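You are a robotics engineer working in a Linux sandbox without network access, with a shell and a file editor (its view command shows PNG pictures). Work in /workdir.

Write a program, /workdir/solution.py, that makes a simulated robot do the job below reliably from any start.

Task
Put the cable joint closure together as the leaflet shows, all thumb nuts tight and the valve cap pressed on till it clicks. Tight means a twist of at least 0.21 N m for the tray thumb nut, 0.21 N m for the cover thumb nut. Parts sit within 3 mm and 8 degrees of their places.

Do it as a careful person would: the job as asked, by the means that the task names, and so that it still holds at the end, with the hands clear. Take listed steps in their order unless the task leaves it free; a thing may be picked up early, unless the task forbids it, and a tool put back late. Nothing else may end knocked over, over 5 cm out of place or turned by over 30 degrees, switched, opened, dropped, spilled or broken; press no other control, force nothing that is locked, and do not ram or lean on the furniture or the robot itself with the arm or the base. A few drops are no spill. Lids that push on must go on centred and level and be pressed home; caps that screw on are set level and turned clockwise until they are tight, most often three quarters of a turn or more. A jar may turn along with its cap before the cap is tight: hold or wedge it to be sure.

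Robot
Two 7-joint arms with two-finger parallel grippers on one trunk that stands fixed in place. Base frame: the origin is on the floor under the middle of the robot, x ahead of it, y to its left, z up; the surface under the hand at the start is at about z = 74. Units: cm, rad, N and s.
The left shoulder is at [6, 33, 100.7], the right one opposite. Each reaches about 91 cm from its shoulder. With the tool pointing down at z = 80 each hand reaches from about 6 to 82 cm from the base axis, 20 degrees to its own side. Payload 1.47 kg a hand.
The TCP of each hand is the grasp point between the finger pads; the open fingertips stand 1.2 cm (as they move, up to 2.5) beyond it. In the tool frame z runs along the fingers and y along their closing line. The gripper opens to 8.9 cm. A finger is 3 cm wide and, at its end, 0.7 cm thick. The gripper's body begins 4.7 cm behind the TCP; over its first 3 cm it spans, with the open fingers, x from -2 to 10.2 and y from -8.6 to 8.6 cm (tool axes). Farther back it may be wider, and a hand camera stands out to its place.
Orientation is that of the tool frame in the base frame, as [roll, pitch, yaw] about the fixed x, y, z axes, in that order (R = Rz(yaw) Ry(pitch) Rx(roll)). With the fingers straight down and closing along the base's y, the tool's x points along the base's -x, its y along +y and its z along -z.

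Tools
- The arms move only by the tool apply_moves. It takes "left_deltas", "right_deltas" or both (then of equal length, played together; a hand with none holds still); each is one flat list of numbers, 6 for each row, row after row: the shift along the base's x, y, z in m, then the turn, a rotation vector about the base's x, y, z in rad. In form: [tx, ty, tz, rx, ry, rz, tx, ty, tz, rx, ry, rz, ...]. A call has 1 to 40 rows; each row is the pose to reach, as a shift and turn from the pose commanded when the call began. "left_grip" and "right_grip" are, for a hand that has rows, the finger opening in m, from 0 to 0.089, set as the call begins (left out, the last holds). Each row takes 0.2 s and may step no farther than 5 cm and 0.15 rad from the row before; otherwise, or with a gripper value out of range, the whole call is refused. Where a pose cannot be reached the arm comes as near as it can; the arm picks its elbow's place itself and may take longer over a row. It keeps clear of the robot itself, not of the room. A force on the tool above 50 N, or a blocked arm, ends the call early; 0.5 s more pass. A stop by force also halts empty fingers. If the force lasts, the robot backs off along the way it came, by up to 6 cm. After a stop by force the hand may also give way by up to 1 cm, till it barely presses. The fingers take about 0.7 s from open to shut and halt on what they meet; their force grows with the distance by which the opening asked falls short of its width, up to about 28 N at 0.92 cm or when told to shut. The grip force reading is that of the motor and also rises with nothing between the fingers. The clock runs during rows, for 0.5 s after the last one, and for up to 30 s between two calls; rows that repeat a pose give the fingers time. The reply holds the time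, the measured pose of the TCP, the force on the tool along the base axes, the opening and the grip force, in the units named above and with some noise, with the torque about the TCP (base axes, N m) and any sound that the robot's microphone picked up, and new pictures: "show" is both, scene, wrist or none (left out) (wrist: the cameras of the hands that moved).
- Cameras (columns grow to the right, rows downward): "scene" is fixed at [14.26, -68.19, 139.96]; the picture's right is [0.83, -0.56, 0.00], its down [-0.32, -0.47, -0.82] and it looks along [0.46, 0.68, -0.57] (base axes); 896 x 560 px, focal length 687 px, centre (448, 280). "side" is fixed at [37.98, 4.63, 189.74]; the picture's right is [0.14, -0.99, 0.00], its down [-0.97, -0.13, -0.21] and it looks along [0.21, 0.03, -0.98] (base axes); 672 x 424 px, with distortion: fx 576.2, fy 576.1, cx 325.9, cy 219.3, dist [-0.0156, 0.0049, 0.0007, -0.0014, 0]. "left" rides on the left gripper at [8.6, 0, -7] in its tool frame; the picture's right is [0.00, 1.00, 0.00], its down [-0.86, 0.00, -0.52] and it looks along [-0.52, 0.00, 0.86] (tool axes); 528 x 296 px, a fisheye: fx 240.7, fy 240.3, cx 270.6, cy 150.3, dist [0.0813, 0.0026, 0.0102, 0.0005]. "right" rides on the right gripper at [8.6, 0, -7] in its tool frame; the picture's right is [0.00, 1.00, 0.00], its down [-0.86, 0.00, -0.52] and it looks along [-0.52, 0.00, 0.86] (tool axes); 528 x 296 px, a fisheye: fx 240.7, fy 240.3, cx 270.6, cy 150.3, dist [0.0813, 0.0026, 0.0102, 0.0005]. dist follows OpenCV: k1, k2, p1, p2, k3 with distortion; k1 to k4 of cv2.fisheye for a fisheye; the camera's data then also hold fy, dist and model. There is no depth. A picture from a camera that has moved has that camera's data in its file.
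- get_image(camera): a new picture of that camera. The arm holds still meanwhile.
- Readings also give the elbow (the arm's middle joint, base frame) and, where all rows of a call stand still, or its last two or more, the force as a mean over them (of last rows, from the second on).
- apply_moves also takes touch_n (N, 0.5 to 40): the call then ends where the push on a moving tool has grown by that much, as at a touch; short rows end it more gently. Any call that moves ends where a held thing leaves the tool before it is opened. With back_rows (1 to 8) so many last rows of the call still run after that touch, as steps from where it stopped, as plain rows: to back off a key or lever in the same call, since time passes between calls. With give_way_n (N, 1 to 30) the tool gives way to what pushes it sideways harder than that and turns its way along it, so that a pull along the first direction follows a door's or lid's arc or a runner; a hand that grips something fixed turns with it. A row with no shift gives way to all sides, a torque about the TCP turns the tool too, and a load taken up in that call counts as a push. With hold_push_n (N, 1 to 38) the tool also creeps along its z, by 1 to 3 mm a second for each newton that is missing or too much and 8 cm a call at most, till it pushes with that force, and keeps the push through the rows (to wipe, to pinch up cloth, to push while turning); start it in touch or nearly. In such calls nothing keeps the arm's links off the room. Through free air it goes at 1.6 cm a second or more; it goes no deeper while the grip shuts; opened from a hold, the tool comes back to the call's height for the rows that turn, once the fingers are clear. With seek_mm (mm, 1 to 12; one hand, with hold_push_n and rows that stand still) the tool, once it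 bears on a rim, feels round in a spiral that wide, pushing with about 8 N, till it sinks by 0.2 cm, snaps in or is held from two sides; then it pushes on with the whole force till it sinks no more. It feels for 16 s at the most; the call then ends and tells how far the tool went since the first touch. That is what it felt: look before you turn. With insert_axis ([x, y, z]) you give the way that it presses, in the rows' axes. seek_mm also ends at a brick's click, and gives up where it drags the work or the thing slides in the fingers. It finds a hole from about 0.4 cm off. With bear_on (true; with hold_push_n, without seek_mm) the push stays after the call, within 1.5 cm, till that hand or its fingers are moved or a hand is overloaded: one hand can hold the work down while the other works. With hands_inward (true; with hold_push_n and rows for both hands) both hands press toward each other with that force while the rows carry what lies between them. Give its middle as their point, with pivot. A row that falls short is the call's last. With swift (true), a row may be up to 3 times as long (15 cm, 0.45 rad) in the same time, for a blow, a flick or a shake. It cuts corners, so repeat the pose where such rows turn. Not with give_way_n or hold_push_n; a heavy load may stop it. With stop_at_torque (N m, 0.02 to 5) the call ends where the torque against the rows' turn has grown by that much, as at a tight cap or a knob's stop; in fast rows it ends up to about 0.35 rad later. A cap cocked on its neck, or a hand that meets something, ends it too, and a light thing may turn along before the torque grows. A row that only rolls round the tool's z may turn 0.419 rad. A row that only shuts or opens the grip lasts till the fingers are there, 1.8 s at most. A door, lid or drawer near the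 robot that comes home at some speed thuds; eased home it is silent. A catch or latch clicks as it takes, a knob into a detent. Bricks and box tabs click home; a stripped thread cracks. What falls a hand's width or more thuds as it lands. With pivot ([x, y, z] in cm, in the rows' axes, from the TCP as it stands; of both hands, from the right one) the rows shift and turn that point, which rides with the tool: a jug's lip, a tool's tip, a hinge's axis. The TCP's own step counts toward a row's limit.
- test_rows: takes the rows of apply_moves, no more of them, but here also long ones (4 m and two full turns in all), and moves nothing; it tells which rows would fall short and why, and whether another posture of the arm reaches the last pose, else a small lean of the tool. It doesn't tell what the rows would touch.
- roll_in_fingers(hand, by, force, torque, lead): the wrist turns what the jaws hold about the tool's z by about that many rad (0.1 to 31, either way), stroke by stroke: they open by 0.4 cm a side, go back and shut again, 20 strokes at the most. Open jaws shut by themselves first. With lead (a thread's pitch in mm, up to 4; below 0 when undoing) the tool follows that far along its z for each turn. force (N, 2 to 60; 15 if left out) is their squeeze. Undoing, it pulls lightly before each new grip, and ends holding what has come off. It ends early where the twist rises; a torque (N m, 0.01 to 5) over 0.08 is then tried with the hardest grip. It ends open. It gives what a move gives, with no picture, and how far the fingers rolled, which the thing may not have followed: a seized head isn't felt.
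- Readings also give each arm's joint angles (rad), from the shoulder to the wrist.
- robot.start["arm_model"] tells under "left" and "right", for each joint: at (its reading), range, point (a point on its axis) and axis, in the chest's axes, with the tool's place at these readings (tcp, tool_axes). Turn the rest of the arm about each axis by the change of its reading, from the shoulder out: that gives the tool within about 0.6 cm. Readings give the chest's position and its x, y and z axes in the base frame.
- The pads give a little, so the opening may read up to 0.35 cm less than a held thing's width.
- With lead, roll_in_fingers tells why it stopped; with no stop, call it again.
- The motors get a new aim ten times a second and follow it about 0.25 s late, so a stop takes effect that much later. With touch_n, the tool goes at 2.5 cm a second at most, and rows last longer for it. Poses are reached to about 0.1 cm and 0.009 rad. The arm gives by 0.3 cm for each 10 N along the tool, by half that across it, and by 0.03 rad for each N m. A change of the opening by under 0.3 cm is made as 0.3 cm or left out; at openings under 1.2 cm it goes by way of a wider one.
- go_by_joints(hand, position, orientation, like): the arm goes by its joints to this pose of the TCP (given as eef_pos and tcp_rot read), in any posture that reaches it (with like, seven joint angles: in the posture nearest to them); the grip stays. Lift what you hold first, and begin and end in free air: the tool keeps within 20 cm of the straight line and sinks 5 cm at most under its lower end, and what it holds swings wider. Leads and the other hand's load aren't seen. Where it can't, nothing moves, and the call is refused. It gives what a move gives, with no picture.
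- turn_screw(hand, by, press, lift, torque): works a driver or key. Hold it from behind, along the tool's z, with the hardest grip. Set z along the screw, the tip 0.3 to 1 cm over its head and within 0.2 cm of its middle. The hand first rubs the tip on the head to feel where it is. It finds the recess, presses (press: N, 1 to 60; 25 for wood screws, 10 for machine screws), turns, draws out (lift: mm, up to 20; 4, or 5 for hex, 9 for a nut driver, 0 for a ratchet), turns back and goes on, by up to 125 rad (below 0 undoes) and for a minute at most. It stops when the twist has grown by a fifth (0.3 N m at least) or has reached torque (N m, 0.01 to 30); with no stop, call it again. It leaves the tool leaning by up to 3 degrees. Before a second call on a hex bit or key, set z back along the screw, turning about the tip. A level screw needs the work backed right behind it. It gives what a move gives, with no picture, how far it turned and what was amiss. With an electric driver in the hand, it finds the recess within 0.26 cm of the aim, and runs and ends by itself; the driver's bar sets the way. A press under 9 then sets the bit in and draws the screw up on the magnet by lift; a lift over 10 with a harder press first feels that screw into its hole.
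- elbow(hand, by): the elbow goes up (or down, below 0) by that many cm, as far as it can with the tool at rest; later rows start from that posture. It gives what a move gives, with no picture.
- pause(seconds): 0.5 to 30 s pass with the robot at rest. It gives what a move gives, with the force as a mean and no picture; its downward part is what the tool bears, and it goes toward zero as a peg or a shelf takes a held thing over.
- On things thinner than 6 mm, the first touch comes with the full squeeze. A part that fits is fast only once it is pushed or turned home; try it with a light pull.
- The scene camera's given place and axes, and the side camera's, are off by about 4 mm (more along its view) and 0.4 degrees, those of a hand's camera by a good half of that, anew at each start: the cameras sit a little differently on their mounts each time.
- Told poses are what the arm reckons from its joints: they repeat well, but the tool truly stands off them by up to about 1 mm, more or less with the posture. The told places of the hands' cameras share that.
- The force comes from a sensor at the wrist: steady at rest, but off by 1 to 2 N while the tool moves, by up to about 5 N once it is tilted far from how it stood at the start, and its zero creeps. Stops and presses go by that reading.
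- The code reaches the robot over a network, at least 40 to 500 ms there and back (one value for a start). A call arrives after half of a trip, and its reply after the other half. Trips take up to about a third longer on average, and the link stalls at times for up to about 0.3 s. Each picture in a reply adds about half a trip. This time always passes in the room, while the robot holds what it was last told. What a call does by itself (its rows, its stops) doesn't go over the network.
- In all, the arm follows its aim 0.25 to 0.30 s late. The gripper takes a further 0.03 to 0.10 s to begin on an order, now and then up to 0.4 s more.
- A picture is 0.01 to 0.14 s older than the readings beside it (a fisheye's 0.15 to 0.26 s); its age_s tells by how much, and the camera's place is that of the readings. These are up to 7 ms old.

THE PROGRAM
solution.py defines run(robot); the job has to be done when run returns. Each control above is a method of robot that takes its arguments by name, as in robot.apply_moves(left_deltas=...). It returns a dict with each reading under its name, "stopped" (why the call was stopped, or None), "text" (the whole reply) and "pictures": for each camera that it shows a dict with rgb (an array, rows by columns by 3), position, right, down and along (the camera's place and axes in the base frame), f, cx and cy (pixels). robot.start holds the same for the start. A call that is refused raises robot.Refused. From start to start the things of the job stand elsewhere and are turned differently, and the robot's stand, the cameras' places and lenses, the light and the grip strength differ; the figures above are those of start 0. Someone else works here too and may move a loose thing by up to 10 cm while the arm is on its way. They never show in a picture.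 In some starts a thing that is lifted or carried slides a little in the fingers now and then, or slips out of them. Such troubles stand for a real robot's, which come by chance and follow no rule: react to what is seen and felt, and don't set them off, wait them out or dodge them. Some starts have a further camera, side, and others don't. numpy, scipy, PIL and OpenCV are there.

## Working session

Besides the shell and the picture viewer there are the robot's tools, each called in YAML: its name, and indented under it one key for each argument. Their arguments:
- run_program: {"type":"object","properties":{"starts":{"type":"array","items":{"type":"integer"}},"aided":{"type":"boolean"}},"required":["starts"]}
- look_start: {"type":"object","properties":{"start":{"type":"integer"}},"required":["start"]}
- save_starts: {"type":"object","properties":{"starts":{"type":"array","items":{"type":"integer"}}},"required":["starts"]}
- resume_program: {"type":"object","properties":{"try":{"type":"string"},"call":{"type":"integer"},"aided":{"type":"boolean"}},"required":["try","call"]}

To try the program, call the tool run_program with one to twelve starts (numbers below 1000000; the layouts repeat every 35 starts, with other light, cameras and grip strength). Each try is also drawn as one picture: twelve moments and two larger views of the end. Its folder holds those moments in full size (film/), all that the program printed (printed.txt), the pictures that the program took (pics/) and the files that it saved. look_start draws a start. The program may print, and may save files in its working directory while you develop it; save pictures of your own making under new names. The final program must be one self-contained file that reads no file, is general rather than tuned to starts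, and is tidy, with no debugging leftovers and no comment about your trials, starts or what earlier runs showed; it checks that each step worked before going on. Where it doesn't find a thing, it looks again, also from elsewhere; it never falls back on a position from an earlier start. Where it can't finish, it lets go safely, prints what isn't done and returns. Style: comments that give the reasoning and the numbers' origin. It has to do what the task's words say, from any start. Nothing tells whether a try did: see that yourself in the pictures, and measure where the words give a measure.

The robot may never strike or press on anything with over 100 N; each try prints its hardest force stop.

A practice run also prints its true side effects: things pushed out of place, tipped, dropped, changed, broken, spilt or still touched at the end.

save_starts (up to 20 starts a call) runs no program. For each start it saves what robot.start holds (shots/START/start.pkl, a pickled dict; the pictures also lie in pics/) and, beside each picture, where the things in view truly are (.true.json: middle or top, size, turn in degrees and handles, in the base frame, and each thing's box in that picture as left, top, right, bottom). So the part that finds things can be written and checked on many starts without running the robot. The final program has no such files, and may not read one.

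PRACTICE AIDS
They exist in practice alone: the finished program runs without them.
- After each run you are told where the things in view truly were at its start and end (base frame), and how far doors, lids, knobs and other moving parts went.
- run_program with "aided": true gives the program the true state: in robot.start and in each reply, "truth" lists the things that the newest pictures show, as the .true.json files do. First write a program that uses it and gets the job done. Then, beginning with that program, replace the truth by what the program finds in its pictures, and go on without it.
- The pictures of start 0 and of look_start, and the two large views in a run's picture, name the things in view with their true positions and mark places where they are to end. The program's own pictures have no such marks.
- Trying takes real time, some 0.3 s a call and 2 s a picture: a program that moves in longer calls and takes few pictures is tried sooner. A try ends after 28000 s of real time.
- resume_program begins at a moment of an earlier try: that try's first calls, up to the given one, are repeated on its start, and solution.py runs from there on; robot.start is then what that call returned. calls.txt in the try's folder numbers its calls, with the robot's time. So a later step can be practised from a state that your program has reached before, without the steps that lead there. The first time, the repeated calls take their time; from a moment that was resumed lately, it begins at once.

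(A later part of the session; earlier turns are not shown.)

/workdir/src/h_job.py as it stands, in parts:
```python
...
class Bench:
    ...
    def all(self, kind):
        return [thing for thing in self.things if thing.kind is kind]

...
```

```bash
cd /workdir; cat > tr.sh <<'E'
#!/bin/bash
# tr.sh RUN FROM TO : calls and notes
awk -v a=$2 -v b=$3 '/^[0-9]+ t=/{n=$1} n>=a&&n<=b' /workdir/runs/$1/trace.txt | grep -v '   cand' | sed -e 's/swift=True //' -e 's/stopped in row/row/' | tr '\n' '\r' | sed 's/\r    pic \([0-9]*\) [a-z]*/ P\1/g' | tr '\r' '\n' | cut -c1-${4:-230}
E
chmod +x tr.sh; ./tr.sh 008_start0 17 62
```

```text
17 t=51.8 left=12x[-0.01,0.01,-0.01,0.0,0.0,-2.1] -> p=[58.95,12.99,92.02] F=[-0.4,0.3,0.1] Tz=0.0 w=8.89 g=0.2 q=[0.0,0.4,0.4,1.7,-0.2,1.1,-2.0] P17
# calib left <58.75,12.98,74.00 y-89.1 t0.0> [8.288,-0.03,-6.851] [269.798,150.862] [241.263,240.862]
# calib right <58.78,13.01,74.00 y-89.0 t0.0> [8.628,-0.064,-6.882] [269.793,149.604] [240.391,239.991]
# ends [0.898, 0.827]
# calib left <58.75,12.98,74.00 y-89.1 t0.0> [8.283,-0.044,-6.862] [269.625,151.077] [241.334,240.933]
# calib right <58.78,13.01,74.00 y-89.0 t0.0> [8.63,-0.072,-6.882] [269.536,149.538] [240.414,240.015]
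# ends [0.897, 0.827]
# search cover
# search blue tray
# search orange tray
# search green tray
# search tray lid
# search earth link
# search leaflet
# search cartridge
# search blanking seal
# search cover thumb nut
# search valve cap
# search cable seal
# tones [0.7440000176429749,0.8090000152587891,0.7950000166893005,0.7110000252723694,0.38499999046325684]
# tones [0.7049999833106995,0.27300000190734863]
# PLAN blanking seal 0.458 left True 0.700 <72.24,18.59,74.00 y-16.4 t0.0> <72.24,18.59,78.00 y73.6 t180.0> <60.91,26.05,80.40 y1.0 t180.0>
18 t=73.4 left_grip=0.034 left=17x[13.28,5.59,-4.01,0.0,-0.0,-2.54] -> p=[72.19,18.59,87.98] F=[0.1,0.3,0.2] Tz=0.01 w=3.36 g=0.0 q=[0.3,0.8,-0.2,1.1,0.2,1.3,1.4] P18
# track blanking seal 0.843 <72.23,18.60,74.00 y-16.4 t0.0> [-0.015,0.008,0.0]
19 t=75.1 left=5x[0.0,0.01,-6.79,0.0,-0.0,0.0] -> p=[72.23,18.62,81.23] F=[0.0,0.1,0.2] Tz=0.01 w=3.36 g=0.0 q=[0.3,0.9,-0.2,1.1,0.2,1.1,1.4] P19
# track blanking seal 0.851 <72.22,18.54,74.00 y-16.5 t0.0> [-0.006,-0.057,0.0]
# track blanking seal 0.882 <72.24,18.62,74.10 y-16.5 t0.0> [0.02,0.082,0.101]
20 t=77.3 touch_n=4 left=7x[0.02,0.02,-3.11,0.0,-0.0,-0.0] -> p=[72.26,18.64,78.13] F=[-0.5,0.3,0.1] Tz=0.01 w=3.36 g=0.1 q=[0.3,1.0,-0.2,1.2,0.2,1.1,1.4]
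21 t=78.5 left_grip=0.0 left=1x[0.0,0.0,0.0,0.0,-0.0,-0.0] -> p=[72.26,18.64,78.14] F=[-0.4,0.2,0.5] Tz=0.0 w=1.96 g=28.1 q=[0.3,1.0,-0.2,1.2,0.2,1.0,1.4]
# gripped -0.040 [0.016,0.018,0.04]
22 t=79.6 left=2x[0.01,0.0,4.0,0.0,-0.0,0.0] -> p=[72.26,18.62,82.09] F=[-0.4,0.2,-0.6] Tz=0.0 w=1.96 g=27.2 q=[0.3,0.9,-0.2,1.1,0.2,1.1,1.4]
23 t=82.2 left=10x[-11.33,7.42,6.89,-0.0,-0.0,-1.26] -> p=[60.96,26.07,89.01] F=[-0.1,0.2,-0.2] Tz=0.01 w=1.96 g=27.8 q=[0.2,0.4,-0.1,1.8,0.0,1.0,0.1] P20
# inhand blanking seal 0.233 [-0.182,0.003,0.162] [-0.001,-0.008,0.002] 0.657 0.720
# track shell 0.790 <58.73,13.00,74.00 y-89.2 t0.1> [-0.053,-0.013,-0.004]
24 t=83.3 left=2x[-0.05,-0.03,-4.36,0.0,-0.0,-0.0] -> p=[60.92,26.02,84.69] F=[-0.2,0.3,0.2] Tz=0.0 w=1.96 g=28.4 q=[0.2,0.4,-0.1,1.9,0.0,0.9,0.1]
25 t=86.3 touch_n=4.0 left=11x[-0.01,0.0,-4.51,0.0,0.0,-0.0] -> p=[60.87,26.06,80.56] F=[-0.2,0.0,0.7] Tz=0.0 w=1.96 g=27.9 q=[0.2,0.5,-0.1,1.9,0.0,0.8,0.1] !! row 11 (left hand): touch
# touch blanking seal [-0.026,0.03,0.116]
26 t=88.1 hold_push_n=26.0 left=6x[0.0,0.0,0.0,0.0,0.0,0.0] -> p=[61.11,26.03,80.12] F=[-9.4,2.1,22.2] Tz=0.0 w=1.96 g=27.9 q=[0.2,0.5,-0.1,1.9,0.0,0.8,0.1]
# pressed blanking seal [0.214,-0.0,-0.324] [-9.4,2.1,22.2]
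27 t=89.5 left_grip=0.026 left=1x[0.0,0.0,0.0,-0.0,0.0,0.0] -> p=[61.09,26.04,80.01] F=[-0.3,0.2,0.3] Tz=0.01 w=2.55 g=0.1 q=[0.2,0.5,-0.1,1.9,0.0,0.8,0.1]
28 t=91.2 left=5x[-0.08,-0.0,7.0,-0.0,0.0,0.0] -> p=[60.76,26.07,85.77] F=[-0.3,0.2,0.2] Tz=0.01 w=2.55 g=0.1 q=[0.2,0.4,-0.1,1.9,0.0,0.9,0.1] P21
# track shell 0.805 <58.73,13.01,74.03 y-89.1 t0.2> [0.005,0.008,0.035]
# seated blanking seal 0.831 [-0.019,0.009,0.022]
# PLAN cable seal 0.265 left True 0.700 <39.90,24.23,74.00 y10.3 t0.0> <39.90,24.23,78.00 y-79.7 t180.0> <56.16,25.96,80.45 y0.9 t179.8>
29 t=93.8 left_grip=0.034 left=9x[-20.86,-1.84,2.23,0.0,0.0,-1.41] -> p=[39.88,24.23,87.97] F=[-0.3,0.3,0.0] Tz=0.0 w=3.36 g=0.0 q=[0.2,-0.3,0.0,2.6,0.0,0.8,-1.1] P22
# track cable seal 0.827 <39.93,24.22,74.00 y10.7 t0.0> [0.023,-0.01,0.0]
30 t=95.5 left=5x[0.03,-0.01,-6.79,-0.0,-0.0,0.01] -> p=[39.94,24.17,81.15] F=[-0.3,0.3,0.3] Tz=0.01 w=3.36 g=0.1 q=[0.2,-0.1,0.0,2.7,0.0,0.6,-1.1] P23
# track cable seal 0.773 <39.91,24.25,74.00 y10.6 t0.0> [-0.014,0.027,0.0]
# track cable seal 0.839 <39.93,24.16,74.11 y10.6 t0.0> [0.017,-0.082,0.113]
31 t=97.7 touch_n=4 left=7x[-0.0,-0.04,-3.07,0.0,0.0,0.0] -> p=[39.97,24.11,78.11] F=[-0.4,0.4,0.3] Tz=0.01 w=3.36 g=0.1 q=[0.2,0.0,0.0,2.7,0.0,0.5,-1.1]
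32 t=98.7 left_grip=0.0 left=1x[0.0,0.0,0.0,-0.0,-0.0,-0.0] -> p=[39.95,24.14,78.07] F=[-0.4,0.5,0.1] Tz=0.01 w=2.03 g=28.5 q=[0.2,0.0,0.0,2.7,0.0,0.5,-1.1]
# gripped 0.030 [0.02,-0.024,-0.042]
33 t=99.7 left=2x[0.0,0.0,4.0,0.0,-0.0,-0.0] -> p=[39.89,24.15,82.08] F=[-0.2,0.1,-0.2] Tz=0.0 w=2.03 g=27.7 q=[0.2,-0.1,0.0,2.7,0.0,0.6,-1.1]
34 t=102.3 left=10x[16.25,1.81,6.91,0.0,-0.0,1.4] -> p=[56.23,25.95,88.99] F=[-0.3,0.2,0.1] Tz=0.0 w=2.03 g=28.0 q=[0.1,0.2,0.0,2.0,-0.0,0.9,0.2] P24
# inhand cable seal 0.079 [-0.082,-0.022,0.038] [0.0,-0.009,0.0] 0.692 0.727
# track shell 0.843 <58.71,12.96,74.01 y-89.1 t0.2> [-0.022,-0.053,-0.02]
35 t=103.5 left=2x[-0.03,-0.04,-4.44,-0.0,0.0,-0.0] -> p=[56.19,25.88,84.6] F=[-0.3,0.1,0.2] Tz=0.0 w=2.03 g=28.2 q=[0.1,0.3,0.0,2.1,-0.0,0.8,0.2]
36 t=106.5 touch_n=4.0 left=11x[-0.01,0.01,-4.51,-0.0,0.0,-0.0] -> p=[56.25,25.92,80.44] F=[0.4,0.1,1.8] Tz=0.01 w=2.03 g=27.6 q=[0.1,0.4,0.0,2.1,-0.0,0.7,0.2] !! row 11 (left hand): touch
# touch cable seal [0.087,0.0,0.085]
37 t=108.3 hold_push_n=26.0 left=6x[0.0,0.0,0.0,-0.0,0.0,-0.0] -> p=[56.45,25.89,80.08] F=[-7.4,1.6,22.8] Tz=0.0 w=2.03 g=28.1 q=[0.1,0.4,0.0,2.1,-0.0,0.7,0.2]
# pressed cable seal [0.287,-0.03,-0.275] [-7.4,1.6,22.8]
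38 t=110.2 left_grip=0.026 left=1x[0.0,0.0,0.0,0.0,0.0,-0.0] -> p=[56.37,25.93,80.09] F=[-0.4,0.4,0.4] Tz=0.01 w=2.62 g=0.2 q=[0.1,0.4,0.0,2.1,-0.0,0.7,0.2]
39 t=111.9 left=5x[-0.08,0.0,7.0,0.0,0.0,-0.0] -> p=[56.08,25.93,85.76] F=[-0.5,0.0,0.1] Tz=0.0 w=2.62 g=0.1 q=[0.1,0.3,0.0,2.1,-0.0,0.8,0.2] P25
# track shell 0.834 <58.74,12.99,74.05 y-89.1 t0.2> [0.025,0.031,0.034]
# seated cable seal 0.789 [0.006,0.014,0.045]
# PLAN cable seal 1.406 left True 0.700 <70.72,9.11,74.00 y20.8 t0.0> <70.72,9.11,78.00 y-69.2 t180.0> <61.25,0.02,80.45 y0.9 t179.8>
40 t=114.6 left_grip=0.034 left=9x[14.64,-16.82,2.24,0.0,-0.0,-1.22] -> p=[70.71,9.17,88.01] F=[-0.2,0.2,0.5] Tz=0.01 w=3.43 g=0.0 q=[0.2,0.9,0.2,1.0,-0.2,1.3,-0.8] P26
# track cable seal 0.786 <70.71,9.16,74.00 y20.8 t0.0> [-0.01,0.054,0.0]
41 t=116.3 left=5x[-0.01,0.04,-6.8,0.0,0.0,-0.0] -> p=[70.68,9.21,81.22] F=[-0.3,0.2,0.3] Tz=0.01 w=3.43 g=0.0 q=[0.2,1.0,0.2,1.1,-0.2,1.1,-0.8] P27
# track cable seal 0.791 <70.71,9.16,74.00 y20.8 t0.0> [-0.005,-0.006,0.0]
# track cable seal 0.822 <70.73,9.10,74.08 y20.9 t0.0> [0.025,-0.055,0.081]
42 t=118.5 touch_n=4 left=7x[0.03,-0.08,-3.13,0.0,0.0,0.0] -> p=[70.78,9.05,78.05] F=[-0.4,0.7,0.2] Tz=0.01 w=3.43 g=0.1 q=[0.2,1.0,0.2,1.1,-0.2,1.1,-0.8]
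43 t=119.7 left_grip=0.0 left=1x[0.0,0.0,0.0,-0.0,0.0,-0.0] -> p=[70.79,9.04,78.06] F=[-0.3,0.4,0.2] Tz=0.01 w=2.03 g=28.2 q=[0.2,1.0,0.2,1.1,-0.2,1.1,-0.8]
# gripped 0.030 [0.055,-0.062,-0.02]
44 t=120.7 left=2x[-0.01,-0.0,4.0,-0.0,0.0,-0.0] -> p=[70.78,9.07,82.1] F=[-0.5,0.4,-0.4] Tz=0.0 w=2.03 g=28.4 q=[0.2,1.0,0.2,1.0,-0.2,1.2,-0.8]
45 t=123.3 left=10x[-9.43,-9.05,6.92,-0.0,-0.0,1.22] -> p=[61.26,-0.01,89.0] F=[0.0,0.3,0.0] Tz=0.0 w=2.03 g=27.8 q=[0.5,0.7,0.1,1.3,-0.0,1.1,0.6] P28
# inhand cable seal 0.054 [-0.039,-0.012,0.042] [-0.003,-0.007,0.001] 0.707 0.757
# track shell 0.814 <58.81,13.00,73.97 y-89.2 t0.3> [0.079,0.01,-0.075]
46 t=124.5 left=2x[0.08,0.03,-4.42,-0.0,-0.0,0.0] -> p=[61.42,0.03,84.63] F=[-0.4,0.2,0.3] Tz=0.0 w=2.03 g=27.9 q=[0.5,0.7,0.1,1.4,-0.0,1.1,0.6]
47 t=127.5 touch_n=4.0 left=11x[-0.01,0.0,-4.51,-0.0,-0.0,0.0] -> p=[61.38,0.02,80.46] F=[-0.6,0.4,0.4] Tz=0.01 w=2.03 g=27.7 q=[0.5,0.8,0.1,1.4,-0.0,1.0,0.6] !! row 11 (left hand): touch
# touch cable seal [-0.014,-0.023,0.076]
48 t=129.3 hold_push_n=26.0 left=6x[0.0,0.0,0.0,0.0,0.0,0.0] -> p=[61.56,-0.0,80.03] F=[-8.9,5.4,21.8] Tz=0.05 w=2.03 g=27.7 q=[0.5,0.8,0.1,1.4,-0.0,0.9,0.6]
# pressed cable seal [0.166,-0.043,-0.354] [-8.9,5.4,21.8]
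49 t=131.2 left_grip=0.026 left=1x[0.0,0.0,0.0,0.0,0.0,0.0] -> p=[61.53,0.04,80.05] F=[-0.4,0.1,0.0] Tz=0.0 w=2.62 g=0.1 q=[0.5,0.8,0.1,1.4,-0.0,0.9,0.6]
50 t=132.8 left=5x[-0.08,0.04,7.0,0.0,0.0,0.0] -> p=[61.29,0.03,85.45] F=[-0.2,0.3,0.2] Tz=0.0 w=2.62 g=0.1 q=[0.5,0.7,0.1,1.4,-0.0,1.1,0.6] P29
# SETBACK cable seal the left arm fell short
# PLAN cable seal 0.216 left True 0.700 <61.20,-0.02,85.02 y90.6 t0.2> <61.19,-0.01,89.02 y0.6 t179.8> <61.32,0.04,80.40 y0.8 t179.7>
51 t=134.7 left_grip=0.034 left=6x[-0.14,-0.03,13.57,-0.0,0.0,-0.0] -> p=[61.12,0.06,99.01] F=[-0.2,0.5,-0.1] Tz=0.0 w=3.43 g=0.1 q=[0.5,0.6,0.1,1.1,-0.0,1.4,0.6] P30
# track cable seal 0.422 <62.07,0.61,85.02 y77.8 t0.2> [0.876,0.627,0.0]
# SETBACK cable seal it is not where it was
52 t=137.9 left=12x[-23.14,49.98,-1.02,0.0,0.0,-0.01] -> p=[38.01,50.04,98.0] F=[-0.2,0.1,0.0] Tz=0.0 w=3.43 g=0.1 q=[-0.0,-0.4,-0.4,2.4,-0.2,1.2,-0.3]
53 t=141.0 right_grip=0.089 right=12x[21.39,41.91,-8.97,0.0,-0.45,0.0] -> p=[59.51,-8.11,89.05] F=[-0.1,-0.1,0.1] Tz=0.01 w=8.89 g=0.0 q=[1.2,0.4,-0.8,2.1,0.1,0.4,0.5] P31
54 t=143.9 right_grip=0.089 right=7x[-10.03,8.01,-0.0,-0.0,0.0,0.0] -> p=[49.39,-0.11,89.03] F=[-0.2,-0.1,0.1] Tz=0.01 w=8.89 g=0.2 q=[1.7,0.3,-1.0,2.2,-0.1,0.4,0.8] P32
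55 t=146.0 right_grip=0.089 right=7x[10.01,8.01,0.01,0.0,-0.0,0.0] -> p=[59.35,7.93,89.01] F=[-0.3,-0.3,0.2] Tz=0.03 w=8.89 g=0.1 q=[1.3,0.7,-0.7,1.7,0.2,0.6,0.7] P33
# found again cable seal <69.35,-17.05,77.74 y-4.5 t153.5>
# PLAN cable seal 24.731 right False 0.700 <69.35,-17.05,77.74 y-4.5 t153.5> <69.25,-18.81,77.20 y90.3 t131.1> <42.24,-9.50,76.92 y-0.0 t165.0>
56 t=155.1 right_grip=0.034 right=13x[8.77,-34.19,-5.27,0.24,-0.38,1.48] -> p=[68.17,-26.25,83.79] F=[-0.3,-0.5,0.6] Tz=-0.02 w=3.36 g=0.0 q=[-0.2,0.7,0.0,1.6,1.0,1.1,-2.2] P34
# track cable seal 0.254 <69.58,-18.05,77.74 y-7.5 t153.5> [0.229,-1.009,0.0]
# SETBACK cable seal it is not where it was
57 t=158.5 right_grip=0.089 right=13x[-0.6,1.15,5.27,-0.24,0.38,-1.48] -> p=[67.53,-25.09,89.08] F=[-0.2,-0.1,0.0] Tz=0.01 w=8.89 g=0.1 q=[0.7,0.4,-0.6,2.0,0.4,0.4,-0.1] P35
58 t=160.5 right_grip=0.089 right=7x[-9.99,7.99,-0.01,0.0,0.0,0.0] -> p=[57.54,-17.13,89.0] F=[0.0,-0.1,0.0] Tz=0.01 w=8.89 g=0.0 q=[1.2,0.2,-0.9,2.3,-0.0,0.3,0.4] P36
59 t=162.6 right_grip=0.089 right=7x[10.01,8.0,0.01,0.0,0.0,0.0] -> p=[67.56,-9.09,89.02] F=[0.0,-0.1,0.1] Tz=0.01 w=8.89 g=0.0 q=[0.9,0.6,-0.6,1.8,0.2,0.5,0.3] P37
# found again cable seal <57.04,-11.01,77.43 y2.1 t150.1>
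# PLAN cable seal 27.214 right False 0.700 <57.04,-11.01,77.43 y2.1 t150.1> <55.24,-11.03,77.00 y-0.8 t134.8> <42.40,-8.86,76.82 y-30.0 t165.0>
60 t=171.2 right_grip=0.0455 right=8x[-19.41,-2.27,-4.99,0.03,-0.34,0.01] -> p=[48.17,-11.44,84.06] F=[-0.1,-0.2,0.1] Tz=0.02 w=4.58 g=0.1 q=[1.9,0.5,-1.2,2.7,0.1,-0.4,0.8] P38
# track cable seal 0.375 <56.77,-11.15,77.43 y-5.0 t150.1> [-0.272,-0.135,0.0]
# SETBACK cable seal it is not where it was
61 t=173.2 right_grip=0.089 right=6x[7.1,-7.69,5.0,-0.03,0.34,-0.01] -> p=[55.28,-19.07,89.09] F=[0.0,0.0,0.1] Tz=0.0 w=8.89 g=0.2 q=[1.6,0.1,-1.3,2.4,0.0,0.3,0.3] P39
62 t=175.2 right_grip=0.089 right=7x[-10.01,7.99,-0.01,-0.0,-0.0,-0.0] -> p=[45.26,-11.12,89.04] F=[0.1,0.0,0.1] Tz=0.0 w=8.89 g=0.1 q=[2.5,0.4,-1.9,2.6,0.2,0.3,0.5] P40
```

```bash
cd /workdir && grep -E '^# (inhand|touch|pressed|seated|seek|twist|gripped|stud|SETB)' runs/008_start1/trace.txt | cut -c1-120; n=$(grep -B3 'touch tray thumb' runs/008_start1/trace.txt | grep -oE '^[0-9]+' | tail -1); ./tr.sh 008_start1 $n 150 | sed -e 's/ q=\[[^]]*,\([^],]*\)\]/ q7=\1/' -e 's/right//g'
```

```text
# gripped 0.000 [0.027,-0.026,0.01]
# inhand blue tray 0.069 [0.019,0.02,-0.061] [-0.001,0.004,0.004] 0.778 0.806
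# touch blue tray [0.01,0.033,0.04]
# pressed blue tray [0.04,0.043,0.03] [-0.7,-1.5,5.2]
# seated blue tray 0.869 [0.083,0.062,-0.035]
# gripped 0.000 [0.059,0.015,-0.046]
# inhand orange tray 0.192 [0.173,-0.008,-0.03] [-0.001,-0.012,-0.004] 0.639 0.877
# touch orange tray [-0.028,-0.025,4.224]
# pressed orange tray [-0.048,-0.095,2.924] [0.6,-2.3,-1.0]
# inhand orange tray 0.311 [0.237,0.044,-0.198] [-0.0,0.01,0.003] 0.617 0.761
# touch orange tray [-0.007,-0.013,4.209]
# pressed orange tray [0.013,-0.093,3.559] [0.2,-1.7,-1.1]
# inhand orange tray 0.278 [0.225,0.031,-0.162] [-0.0,0.006,0.002] 0.599 0.795
# touch orange tray [0.026,-0.139,1.215]
# pressed orange tray [0.006,-0.129,0.065] [0.8,-2.8,0.0]
# seated orange tray 0.884 [0.015,-0.039,0.043]
# gripped 0.000 [0.013,0.029,0.004]
# inhand green tray 0.069 [0.039,0.004,0.039] [-0.002,-0.008,0.003] 0.653 0.853
# touch green tray [0.076,0.017,0.248]
# pressed green tray [0.076,0.017,0.178] [0.8,0.3,5.5]
# seated green tray 0.874 [0.031,-0.09,0.069]
# gripped 0.000 [-0.002,0.033,0.003]
# inhand brown tray 0.211 [0.071,-0.041,-0.192] [-0.001,0.024,-0.002] 0.714 0.672
# touch brown tray [0.039,0.011,0.185]
# pressed brown tray [0.049,0.021,0.185] [1.0,0.7,4.2]
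# seated brown tray 0.818 [0.077,0.015,0.081]
# gripped 0.000 [-0.008,0.006,0.005]
# inhand tray lid 0.061 [-0.051,-0.012,-0.014] [0.0,0.005,0.002] 0.717 0.869
# touch tray lid [-0.025,0.041,0.293]
# pressed tray lid [-0.025,0.051,0.273] [1.0,0.4,4.2]
# inhand tray lid 0.062 [-0.052,-0.011,-0.014] [0.0,0.005,0.002] 0.704 0.866
# touch tray lid [-0.048,0.003,0.326]
# pressed tray lid [0.072,0.063,0.276] [-0.2,-0.3,5.6]
# inhand tray lid 0.061 [-0.051,-0.011,-0.015] [0.0,0.005,0.002] 0.705 0.862
# touch tray lid [0.002,0.006,0.338]
# pressed tray lid [0.022,-0.004,0.298] [-0.8,-1.1,5.1]
# SETBACK tray lid it did not go in
# inhand tray lid 0.147 [-0.141,-0.011,0.022] [0.0,0.005,0.002] 0.639 0.777
# gripped 0.000 [-0.023,0.03,0.066]
# inhand tray lid 0.065 [0.03,-0.007,-0.051] [-0.0,-0.007,0.002] 0.757 0.873
# touch tray lid [0.022,0.006,0.114]
# pressed tray lid [0.052,0.016,0.114] [-0.9,-1.5,5.0]
# seated tray lid 0.733 [0.021,0.065,0.217]
# gripped 0.020 [0.034,0.012,0.003]
# inhand tray thumb nut 0.090 [0.116,0.024,-0.019] [0.0,0.062,-0.0] 0.538 0.677
# touch tray thumb nut [0.033,0.003,0.817]
# seek tray thumb nut [0.073,-0.027,0.787]
# twist -0.180
# seated tray thumb nut 0.807 [0.011,-0.0,0.179]
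128 t=317.3 touch_n=4.0 left=5x[0.0,-0.0,-2.12,0.0,0.0,0.0] -> p=[56.08,-4.06,83.12] F=[-0.8,0.7,0.6] Tz=0.0 w=2.72 g=23.9 q7=1.6 !! row 4 (left hand): touch
# touch tray thumb nut [0.033,0.003,0.817]
129 t=322.9 hold_push_n=6.0 seek_mm=3 left=1x[0.0,0.0,0.0,0.0,0.0,-0.0] -> p=[56.12,-4.09,83.09] F=[1.7,-2.0,-0.7] Tz=0.01 w=2.68 g=24.0 q7=1.6 !! the left tool went since the first touch: [0.05, -0.03,
# seek tray thumb nut [0.073,-0.027,0.787]
130 t=326.9 hold_push_n=4 left=16x[0.0,0.0,0.0,0.0,-0.01,1.94] -> p=[56.13,-4.07,83.01] F=[-0.9,0.6,2.9] Tz=0.01 w=2.68 g=22.8 q7=-2.6
131 t=330.9 left_grip=0.037 left=14x[0.0,0.0,0.0,-0.0,0.0,-0.99] -> p=[56.1,-4.1,82.88] F=[-0.4,0.3,0.2] Tz=0.0 w=3.65 g=0.1 q7=2.6
132 t=336.2 stop_at_torque=0.1 left_grip=0.0225 left=14x[-0.0,0.0,-0.08,0.0,-0.0,0.98] -> p=[56.11,-4.09,82.81] F=[-0.2,0.7,0.2] Tz=0.01 w=2.72 g=13.0 q7=-2.6
133 t=340.2 left_grip=0.037 left=14x[0.0,0.0,0.0,-0.0,0.0,-1.0] -> p=[56.17,-4.04,82.74] F=[-0.5,0.0,0.2] Tz=0.01 w=3.65 g=0.0 q7=2.6
134 t=344.1 stop_at_torque=0.1 left_grip=0.0225 left=14x[-0.0,0.0,-0.08,0.0,-0.0,1.0] -> p=[56.09,-4.05,82.72] F=[-0.7,0.3,0.8] Tz=0.03 w=2.72 g=13.1 q7=-2.6
135 t=348.1 left_grip=0.037 left=14x[0.0,0.0,0.0,-0.0,0.0,-1.0] -> p=[56.12,-4.1,82.7] F=[-0.4,-0.2,0.2] Tz=0.0 w=3.65 g=0.0 q7=2.6
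136 t=351.9 stop_at_torque=0.1 left_grip=0.0225 left=14x[-0.0,0.0,-0.08,0.0,-0.0,0.99] -> p=[56.14,-4.07,82.63] F=[-0.9,-0.1,0.2] Tz=0.02 w=2.72 g=13.6 q7=-2.6
137 t=355.9 left_grip=0.037 left=14x[0.0,0.0,0.0,-0.0,0.0,-1.0] -> p=[56.14,-4.04,82.63] F=[0.0,0.2,0.7] Tz=0.0 w=3.65 g=0.0 q7=2.6
138 t=360.5 stop_at_torque=0.1 left_grip=0.0225 left=14x[-0.0,0.0,-0.08,0.0,-0.0,0.99] -> p=[56.12,-4.08,82.52] F=[-0.8,-0.3,0.3] Tz=0.02 w=2.72 g=13.4 q7=-2.6
139 t=364.3 left_grip=0.037 left=14x[0.0,0.0,0.0,-0.0,0.0,-0.99] -> p=[56.18,-4.03,82.55] F=[-0.2,0.5,0.6] Tz=0.0 w=3.65 g=0.1 q7=2.6
140 t=368.9 stop_at_torque=0.1 left_grip=0.0225 left=14x[-0.0,0.0,-0.08,0.0,-0.0,0.98] -> p=[56.12,-4.05,82.43] F=[-0.6,-0.1,0.5] Tz=-0.02 w=2.72 g=13.5 q7=-2.6
141 t=372.8 left_grip=0.037 left=14x[0.0,0.0,0.0,-0.0,0.0,-0.98] -> p=[56.17,-4.03,82.45] F=[-0.6,0.2,1.0] Tz=0.01 w=3.65 g=0.0 q7=2.6
142 t=377.8 stop_at_torque=0.1 left_grip=0.0225 left=14x[-0.0,0.0,-0.08,0.0,-0.0,0.98] -> p=[56.11,-4.06,82.34] F=[-0.9,-0.6,0.0] Tz=-0.01 w=2.75 g=15.6 q7=-2.6
143 t=381.7 left_grip=0.037 left=14x[0.0,0.0,0.0,-0.0,0.01,-0.98] -> p=[56.06,-4.07,82.35] F=[-0.7,0.0,0.2] Tz=0.01 w=3.69 g=0.1 q7=2.6
144 t=384.4 stop_at_torque=0.1 left_grip=0.0225 left=14x[-0.0,0.0,-0.08,0.0,-0.01,0.98] -> p=[56.12,-4.06,82.39] F=[-0.1,0.2,0.2] Tz=-0.07 w=2.72 g=13.5 q7=0.5 !! row 7 (left hand): the torque grew by t
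145 t=385.8 left_grip=0.037 left=2x[0.0,0.0,0.0,0.0,-0.0,0.01] -> p=[56.12,-4.06,82.39] F=[0.0,0.3,0.3] Tz=0.0 w=3.69 g=0.1 q7=0.6
146 t=390.0 stop_at_torque=0.294 left_grip=0.0 left=35x[0.0,0.0,0.0,-0.0,0.01,-2.0] -> p=[56.13,-4.09,82.39] F=[-0.5,0.1,1.1] Tz=-0.18 w=2.72 g=23.7 q7=0.2 !! row 8 (left hand): the torque grew by the a
# twist -0.180
147 t=391.2 left_grip=0.033 left=1x[0.0,0.0,0.0,-0.0,-0.0,0.0] -> p=[56.15,-4.09,82.39] F=[-0.6,0.3,0.6] Tz=0.0 w=3.25 g=0.1 q7=0.2
148 t=393.0 left=5x[0.01,-0.02,7.0,-0.0,-0.0,-0.0] -> p=[56.15,-4.09,89.45] F=[-0.3,0.4,0.3] Tz=0.0 w=3.25 g=0.0 q7=0.2 P66
# track shell 0.840 <56.13,-4.08,74.02 y-89.8 t0.2> [0.09,-0.004,0.046]
# seated tray thumb nut 0.807 [0.011,-0.0,0.179]
149 t=396.4 left=12x[-18.15,54.11,8.59,-0.0,-0.0,0.98] -> p=[37.96,50.02,97.99] F=[-0.5,0.2,0.5] Tz=0.01 w=3.25 g=0.1 q7=0.4
# END 396.400 936.519
```

```bash
cd /workdir && ./tr.sh 008_start2 18 80 | sed -e 's/ q=\[[^]]*,\([^],]*\)\]/ q7=\1/' -e 's/right//g' -e 's/left//g' | awk '/^#/ || ($1>=23 && $1<=27)|| $1==32 || ($1>=39 && $1<=44) || ($1>=52 && $1<=60) || $1>=66'
```

```text
# track cover 0.735 <63.96,30.81,74.00 y-5.8 t0.0> [0.107,-0.049,0.0]
# track cover 0.719 <64.00,30.79,74.00 y-5.7 t0.0> [0.034,-0.022,0.0]
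# track cover 0.757 <64.02,30.80,74.02 y-5.8 t0.1> [0.025,0.01,0.02]
# gripped 0.000 [-0.03,0.005,0.088]
23 t=93.3 =12x[-8.15,-35.12,7.69,-0.0,0.0,-1.47] -> p=[55.87,-4.34,88.99] F=[0.4,0.0,-3.8] Tz=0.01 w=5.0 g=28.1 q7=-0.8 P20
# inhand cover 0.052 [-0.037,0.012,-0.014] [0.0,-0.004,-0.001] 0.522 0.556
24 t=94.9 =2x[-0.0,0.0,-3.35,0.0,-0.0,0.0] -> p=[55.89,-4.35,85.66] F=[0.4,0.0,-3.5] Tz=0.01 w=5.0 g=27.6 q7=-0.8
25 t=97.7 touch_n=4.0 =7x[-0.01,0.01,-2.8,0.0,-0.0,-0.0] -> p=[55.91,-4.29,83.16] F=[-0.3,-0.2,-2.6] Tz=0.06 w=5.0 g=27.5 q7=-0.8 !! row 7 ( hand): touch
# touch cover [0.046,0.033,0.01]
26 t=99.9 hold_push_n=10.0 =6x[0.0,0.0,0.0,0.0,0.0,0.0] -> p=[55.97,-4.38,83.14] F=[-0.4,1.3,6.3] Tz=-0.12 w=5.0 g=27.7 q7=-0.8
# pressed cover [0.106,-0.057,-0.01] [-0.4,1.3,6.3]
27 t=101.7 _grip=0.056 =1x[0.0,0.0,0.0,0.0,0.0,-0.0] -> p=[55.95,-4.36,83.15] F=[0.1,0.1,-0.2] Tz=0.01 w=5.55 g=0.0 q7=-0.8
# seated cover 0.692 [-0.017,0.048,-0.005]
# PLAN cover thumb nut 0.696  True 0.700 <67.80,2.49,74.00 y16.7 t0.0> <67.80,2.49,76.93 y-13.3 t180.0> <49.25,4.63,83.43 y30.1 t180.0>
# track cover thumb nut 0.815 <67.88,2.43,74.00 y0.0 t0.0> [0.078,-0.062,0.0]
# track cover thumb nut 0.762 <67.96,2.42,74.00 y-16.7 t0.0> [0.079,-0.014,0.0]
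# track cover thumb nut 0.815 <67.92,2.43,73.98 y-16.7 t0.0> [-0.043,0.009,-0.023]
32 t=116.3 =2x[-0.05,0.06,7.54,0.0,-0.0,0.0] -> p=[67.87,2.47,84.93] F=[0.5,-0.3,0.1] Tz=0.0 w=4.05 g=0.2 q7=-0.3
# SETBACK cover thumb nut the fingers met something on the way in
# PLAN cover thumb nut 0.685  True 0.700 <67.92,2.43,73.98 y-16.7 t0.0> <67.92,2.43,76.91 y13.3 t180.0> <49.25,4.63,83.43 y30.1 t180.0>
# track cover thumb nut 0.832 <67.90,2.45,73.98 y-16.7 t0.0> [-0.017,0.023,0.0]
# track cover thumb nut 0.746 <67.93,2.43,73.98 y-16.7 t0.0> [0.036,-0.022,0.0]
# track cover thumb nut 0.820 <67.89,2.44,73.93 y-0.0 t0.0> [-0.047,0.01,-0.045]
# gripped 0.030 [-0.007,0.012,0.036]
# inhand cover thumb nut 0.071 [0.059,-0.002,-0.043] [0.0,0.062,-0.0] 0.610 0.755
# track cover 0.739 <55.93,-4.28,79.82 y-89.4 t0.1> [0.062,0.077,0.017]
# stud [-0.023,-0.02,0.0] 0.513
39 t=132.1 =2x[-0.03,-0.0,-3.75,-0.0,-0.0,0.01] -> p=[49.21,4.69,85.36] F=[0.7,-0.1,-0.4] Tz=0.01 w=2.73 g=28.2 q7=1.1
40 t=134.1 touch_n=4.0 =5x[0.0,-0.01,-2.13,-0.0,0.0,-0.0] -> p=[49.21,4.64,84.02] F=[0.7,-0.4,0.4] Tz=0.03 w=2.73 g=27.8 q7=1.1 !! row 5 ( hand): touch
# touch cover thumb nut [-0.007,-0.006,0.55]
41 t=137.8 hold_push_n=4 =14x[0.0,0.0,0.0,-0.01,0.0,2.47] -> p=[49.17,4.66,83.92] F=[-1.3,1.2,4.1] Tz=0.03 w=2.73 g=27.6 q7=-2.5
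42 t=142.3 _grip=0.037 =14x[0.0,0.0,0.0,0.01,-0.0,-1.08] -> p=[49.16,4.63,83.76] F=[0.7,-0.3,0.1] Tz=0.0 w=3.73 g=0.0 q7=2.5
43 t=147.9 stop_at_torque=0.1 _grip=0.0225 =14x[0.0,-0.0,-0.08,-0.01,0.0,1.13] -> p=[49.18,4.66,83.63] F=[1.3,0.5,0.0] Tz=0.02 w=2.73 g=16.1 q7=-2.4
44 t=151.9 _grip=0.037 =14x[0.0,0.0,0.0,0.01,-0.0,-1.14] -> p=[49.25,4.66,83.68] F=[0.3,-0.2,-0.1] Tz=0.01 w=3.75 g=0.0 q7=2.4
52 t=186.1 _grip=0.037 =14x[0.0,0.0,0.0,0.01,-0.0,-1.15] -> p=[49.22,4.66,83.38] F=[0.7,-0.2,0.0] Tz=0.0 w=3.67 g=0.1 q7=2.4
53 t=190.3 stop_at_torque=0.1 _grip=0.0225 =14x[0.0,-0.0,-0.08,-0.01,0.0,1.14] -> p=[49.16,4.66,83.25] F=[0.5,0.0,0.2] Tz=0.02 w=2.67 g=17.0 q7=-2.4
54 t=194.3 _grip=0.037 =14x[0.0,0.0,0.0,0.01,-0.0,-1.13] -> p=[49.18,4.61,83.29] F=[0.6,-0.5,0.2] Tz=0.01 w=3.73 g=0.0 q7=2.4
55 t=198.1 stop_at_torque=0.1 _grip=0.0225 =14x[0.0,-0.0,-0.08,-0.01,0.0,1.14] -> p=[49.16,4.56,83.17] F=[0.8,-2.4,0.1] Tz=-0.11 w=2.73 g=15.6 q7=-0.6 !! row 11 ( hand): the torque grew by the
56 t=200.0 _grip=0.037 =3x[0.0,0.0,0.0,-0.0,0.0,0.57] -> p=[49.18,4.66,83.26] F=[0.6,-0.3,0.1] Tz=-0.01 w=3.73 g=0.0 q7=-0.0
57 t=202.6 stop_at_torque=0.294 _grip=0.0 =35x[0.0,0.0,0.0,0.02,-0.01,-2.0] -> p=[49.16,4.65,83.25] F=[1.9,-1.1,0.1] Tz=-0.18 w=2.73 g=28.1 q7=-0.2 !! row 5 ( hand): the torque grew by the amo
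# twist -0.170
58 t=204.0 _grip=0.033 =1x[0.0,0.0,0.0,0.0,0.0,0.0] -> p=[49.15,4.65,83.24] F=[0.7,-0.5,0.0] Tz=0.01 w=3.33 g=0.1 q7=-0.2
59 t=206.1 =5x[-0.04,0.04,7.0,0.0,0.0,0.0] -> p=[49.12,4.7,90.25] F=[0.9,-0.4,-0.1] Tz=0.0 w=3.33 g=0.1 q7=-0.2 P27
# track cover 0.825 <55.85,-4.26,79.80 y-89.3 t0.1> [-0.074,0.018,-0.02]
# stud [0.0,0.0,0.0] 0.000
# seated cover thumb nut 0.801 [-0.001,0.041,-0.004]
# PLAN valve cap 1.198  True 0.700 <77.72,-28.08,74.00 y0.0 t0.0> <77.72,-28.08,76.85 y0.0 t180.0> <55.85,-4.25,85.65 y30.7 t179.9>
60 t=212.0 =10x[-11.12,45.3,7.75,0.0,0.01,0.85] -> p=[38.07,49.95,98.0] F=[0.7,-0.5,0.1] Tz=0.01 w=3.33 g=0.0 q7=-0.4
# track valve cap 0.788 <77.75,-28.13,74.00 y0.0 t0.0> [0.028,-0.056,0.0]
# track valve cap 0.704 <77.69,-28.08,74.00 y0.1 t0.0> [-0.062,0.058,0.0]
# track valve cap 0.776 <77.73,-28.11,74.03 y24.9 t0.0> [0.041,-0.033,0.03]
# gripped -0.050 [0.012,0.019,0.001]
66 t=227.5 =11x[-21.85,23.83,8.12,-0.0,-0.0,0.1] -> p=[55.89,-4.23,89.0] F=[0.1,0.3,0.1] Tz=0.01 w=1.55 g=27.9 q7=0.4 P30
# inhand valve cap 0.040 [0.013,-0.008,-0.038] [-0.0,0.007,0.0] 0.302 0.310
# track cover 0.733 <55.89,-4.34,79.81 y-89.5 t0.1> [0.037,-0.08,0.014]
67 t=228.9 =1x[0.03,-0.09,-1.24,0.0,-0.0,-0.01] -> p=[55.94,-4.34,87.72] F=[-0.1,0.3,0.3] Tz=0.01 w=1.55 g=27.9 q7=0.4
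68 t=231.3 touch_n=4.0 =6x[-0.01,0.01,-2.39,-0.0,0.0,-0.0] -> p=[55.89,-4.31,85.9] F=[0.2,0.0,0.8] Tz=0.0 w=1.55 g=28.7 q7=0.4 !! row 6 ( hand): touch
# touch valve cap [-0.009,0.012,0.239]
69 t=233.4 hold_push_n=26.0 =6x[0.0,0.0,0.0,-0.0,0.0,-0.0] -> p=[55.99,-4.24,85.44] F=[-8.8,-7.7,26.2] Tz=0.0 w=1.55 g=27.7 q7=0.4 !! heard: snap
# pressed valve cap [0.091,0.082,-0.221] [-8.8,-7.7,26.2]
70 t=235.3 _grip=0.022 =1x[0.0,0.0,0.0,-0.0,0.0,0.0] -> p=[55.99,-4.24,85.45] F=[-0.1,0.3,0.5] Tz=0.01 w=2.25 g=0.1 q7=0.4
71 t=237.3 =5x[-0.05,-0.02,7.0,-0.0,0.0,-0.0] -> p=[55.85,-4.36,90.98] F=[-0.1,0.3,0.3] Tz=0.0 w=2.25 g=0.0 q7=0.4 P31
# track cover 0.748 <55.85,-4.34,79.81 y-89.5 t0.1> [-0.035,0.001,-0.003]
# seated valve cap 0.714 [-0.011,0.001,0.181]
72 t=240.7 =11x[-17.85,-45.64,7.02,-0.0,-0.0,-0.54] -> p=[37.97,-49.99,97.93] F=[0.1,0.6,0.2] Tz=0.01 w=2.25 g=0.0 q7=0.2
# END 240.700 477.812
```

```bash
cd /workdir && grep -A16 'PLAN orange' runs/008_start1/trace.txt | grep -v pic | cut -c1-190; ./tr.sh 008_start2 31 31;  ./tr.sh 008_start1 129 129 420 | cut -c150-; grep -E '^# (PLAN|inhand|touch|pressed|seated|seek|twist|gripped|stud|SETB|track [ce])' runs/008_start14/trace.txt | cut -c1-150 | head -34; cat > cands.py <<'E'
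import sys,re
for r in sys.argv[1:]:
    out=[];cur=None
    for l in open(f'/workdir/runs/{r}/trace.txt'):
        if l.startswith('# PLAN'): break
        if l.startswith('# search'): cur=[l.split()[2][:4]]; out.append(cur); seen=[]
        m=re.match(r'#\s+cand \w+ ([\d.]+) <([-\d.]+),([-\d.]+).*> ([-\d.]+)',l)
        if m and float(m[4])>0:
            p=(float(m[2]),float(m[3]))
            if all(abs(p[0]-q[0])+abs(p[1]-q[1])>(9 if len(out)<7 or cur[0]=='leaf' else 2) for q in seen): seen.append(p); cur.append(m[1][2:4])
    N=dict(oran=2,blan=2,cabl=2)
    print(r[4:],' '.join(c[0]+':'+','.join(c[1:(n:=5 if i==10 else N.get(c[0],1))+1])+'|'+''.join(c[n+1:n+2]) for i,c in enumerate(out)))
E
python3 cands.py 008_start{0,1,2,14}
```

```text
# PLAN orange tray 0.686 right True 0.700 <66.94,-32.11,74.00 y8.0 t0.0> <66.94,-32.11,76.38 y8.0 t180.0> <56.06,-4.03,78.51 y90.0 t179.9>
46 t=145.2 swift=True right_grip=0.068 right=10x[10.82,-28.07,2.08,0.0,-0.0,-1.43] -> p=[66.93,-32.14,86.31] F=[0.4,0.1,0.0] Tz=0.0 w=6.76 g=0.1 q=[2.3,-1.4,-1.5,1.5,-1.4,1.7,0.5]
# track orange tray 0.880 <66.97,-32.23,74.00 y8.0 t0.0> [0.03,-0.12,0.0]
47 t=147.2 right=5x[0.03,-0.11,-6.78,0.0,0.0,0.0] -> p=[66.99,-32.23,79.54] F=[0.7,0.3,-0.1] Tz=-0.01 w=6.76 g=0.0 q=[2.3,-1.5,-1.6,1.5,-1.5,1.6,0.5]
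# track orange tray 0.902 <66.95,-32.21,74.00 y8.0 t0.0> [-0.018,0.026,0.0]
# track orange tray 0.909 <66.85,-32.23,73.94 y8.0 t0.2> [-0.105,-0.025,-0.061]
48 t=149.8 touch_n=4 right=8x[-0.14,-0.0,-3.25,0.0,-0.0,0.0] -> p=[66.86,-32.25,76.31] F=[0.5,0.1,0.0] Tz=-0.01 w=6.76 g=0.1 q=[2.3,-1.5,-1.6,1.5,-1.5,1.5,0.5]
49 t=151.5 right_grip=0.0 right=1x[0.0,0.0,0.0,-0.0,0.0,-0.0] -> p=[66.9,-32.22,76.27] F=[0.7,0.0,-0.1] Tz=-0.02 w=5.4 g=23.7 q=[2.3,-1.5,-1.6,1.5,-1.5,1.5,0.5]
# gripped 0.000 [0.059,0.015,-0.046]
50 t=152.9 right=3x[-0.02,-0.0,4.0,-0.0,0.0,0.0] -> p=[66.83,-32.22,80.28] F=[0.6,-0.1,-0.3] Tz=-0.01 w=5.4 g=23.5 q=[2.3,-1.5,-1.6,1.5,-1.5,1.6,0.5]
51 t=155.9 swift=True right=11x[-10.78,28.26,8.71,-0.01,0.0,1.43] -> p=[56.07,-3.95,88.99] F=[0.6,-0.2,-0.6] Tz=-0.01 w=5.4 g=23.8 q=[2.7,-1.4,-1.4,1.6,-1.4,1.7,-0.4]
# inhand orange tray 0.192 [0.173,-0.008,-0.03] [-0.001,-0.012,-0.004] 0.639 0.877
# track shell 0.843 <56.10,-4.07,73.97 y-90.2 t0.1> [0.035,-0.03,-0.018]
52 t=157.5 right=3x[0.03,-0.04,-5.3,0.0,-0.0,-0.0] -> p=[56.03,-4.0,83.66] F=[0.3,0.1,-0.3] Tz=0.0 w=5.4 g=23.6 q=[2.7,-1.4,-1.5,1.6,-1.4,1.6,-0.4]
31 t=114.8 touch_n=4 left=9x[0.04,0.0,-3.22,-0.0,-0.0,-0.29] -> p=[67.97,2.37,77.37] F=[0.5,0.1,-0.1] Tz=0.0 w=4.05 g=0.0 q=[0.4,1.0,0.2,1.0,-0.2,1.1,-0.3] !! row 9 (left hand): touch
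-2.1,1.4,-0.9,1.2,1.6] !! the left tool went since the first touch: [0.05, -0.03, -0.03] / row 1 (left hand): it sank and bears again, or is held from two sides

# PLAN cartridge 5.895 right False 0.700 <92.14,-32.76,74.00 y0.0 t0.0> <91.65,-32.76,79.49 y0.0 t135.0> <35.76,-6.92,79.49 y60.0 t135.0>
# track cartridge 0.734 <92.27,-32.84,74.00 y0.0 t0.0> [0.125,-0.085,0.0]
# track cartridge 0.780 <92.27,-32.74,74.00 y-12.7 t0.0> [-0.001,0.098,0.0]
# track cartridge 0.780 <92.27,-32.76,73.99 y0.0 t0.0> [-0.002,-0.012,-0.005]
# gripped 0.000 [0.004,-0.003,-0.024]
# inhand cartridge 0.041 [0.016,0.01,-0.032] [0.001,-0.008,0.001] 0.646 0.691
# PLAN cartridge 0.392 left True 0.700 <36.00,-6.50,74.00 y60.0 t0.0> <36.00,-6.50,79.40 y-90.0 t180.0> <61.01,10.79,80.20 y-90.0 t180.0>
# track cartridge 0.726 <36.08,-6.25,74.00 y60.0 t0.0> [0.079,0.247,0.0]
# track cartridge 0.723 <36.05,-6.31,74.00 y60.1 t0.0> [-0.027,-0.057,0.0]
# track cartridge 0.759 <36.05,-6.24,73.92 y60.1 t0.1> [0.002,0.069,-0.079]
# gripped 0.000 [0.012,-0.041,0.01]
# inhand cartridge 0.259 [0.193,-0.015,-0.199] [-0.0,0.013,-0.0] 0.565 0.651
# touch cartridge [0.02,0.018,-0.092]
# pressed cartridge [0.07,0.028,-0.112] [-4.7,1.7,10.4]
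# seated cartridge 0.684 [0.007,0.04,-0.092]
# PLAN earth link 0.417 right True 0.700 <44.27,-3.82,74.00 y1.4 t0.0> <44.27,-3.82,79.09 y91.4 t180.0> <61.02,-8.71,79.91 y0.1 t179.9>
# track earth link 0.766 <44.30,-3.86,74.00 y1.1 t0.0> [0.025,-0.048,0.0]
# track earth link 0.742 <44.35,-3.86,74.00 y1.6 t0.0> [0.053,0.006,0.0]
# track earth link 0.796 <44.33,-3.87,73.96 y1.3 t0.1> [-0.019,-0.014,-0.037]
# gripped 0.000 [0.023,0.021,0.025]
# inhand earth link 0.096 [-0.089,-0.007,0.058] [0.0,-0.028,-0.0] 0.671 0.617
# touch earth link [-0.022,-0.009,-0.091]
# pressed earth link [0.008,0.001,-0.101] [-5.2,-1.1,10.6]
# seated earth link 0.675 [-0.016,-0.009,-0.154]
# PLAN blanking seal 2.582 right True 0.700 <74.59,3.27,74.00 y-35.3 t0.0> <74.49,3.14,78.30 y54.7 t165.0> <63.16,13.99,80.65 y0.2 t164.9>
# gripped -0.040 [0.033,0.025,0.004]
# inhand blanking seal 0.078 [-0.086,0.01,0.037] [0.001,-0.014,0.0] 0.606 0.648
# touch blanking seal [-0.027,-0.015,2.834]
# pressed blanking seal [-0.017,-0.015,0.034] [-3.7,-2.9,9.5]
# seated blanking seal 0.805 [-0.004,0.032,0.224]
# PLAN blanking seal 4.832 right False 0.700 <86.93,-28.23,74.00 y19.8 t0.0> <86.60,-28.35,78.00 y19.8 t150.0> <65.70,-45.67,78.00 y30.0 t150.0>
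# gripped -0.070 [0.037,-0.01,-0.018]
# inhand blanking seal 0.087 [-0.109,-0.01,-0.075] [-0.001,-0.064,0.0] 0.361 0.715
# PLAN blanking seal 0.391 right True 0.700 <66.00,-45.50,74.00 y30.0 t0.0> <66.00,-45.50,78.00 y-60.0 t180.0> <58.66,-11.98,80.44 y-0.0 t179.8>
start0 shel:76|33 cove:87|39 blue:91|23 oran:91,84|39 gree:90| tray:88|37 eart:73|23 leaf:70|49 cart:76|29 blan:86,83|50 cove:89,86,83,83,77|43 valv:89| cabl:79,76|
start1 shel:79|29 cove:84|31 blue:86|11 oran:88,81|48 gree:80| tray:78|34 eart:77| leaf:53|51 cart:67|43 blan:74,73|50 cove:90,88,88,87,81|42 valv:90| cabl:71,41|38 cabl:63,47|37
start2 shel:59|27 cove:82|33 blue:83|25 oran:84,84| gree:90| tray:85|31 eart:76| leaf:82|48 cart:71|39 blan:78,76|50 cove:89,88,85,84,78|40 valv:81| cabl:71,60|
start14 shel:74|32 cove:85|40 blue:86|14 oran:86,84|42 gree:82| tray:89|33 eart:78| leaf:46|32 cart:64|35 blan:80,74|55 cove:89,84,83,82,81|40 valv:89| cabl:64,61|26
```

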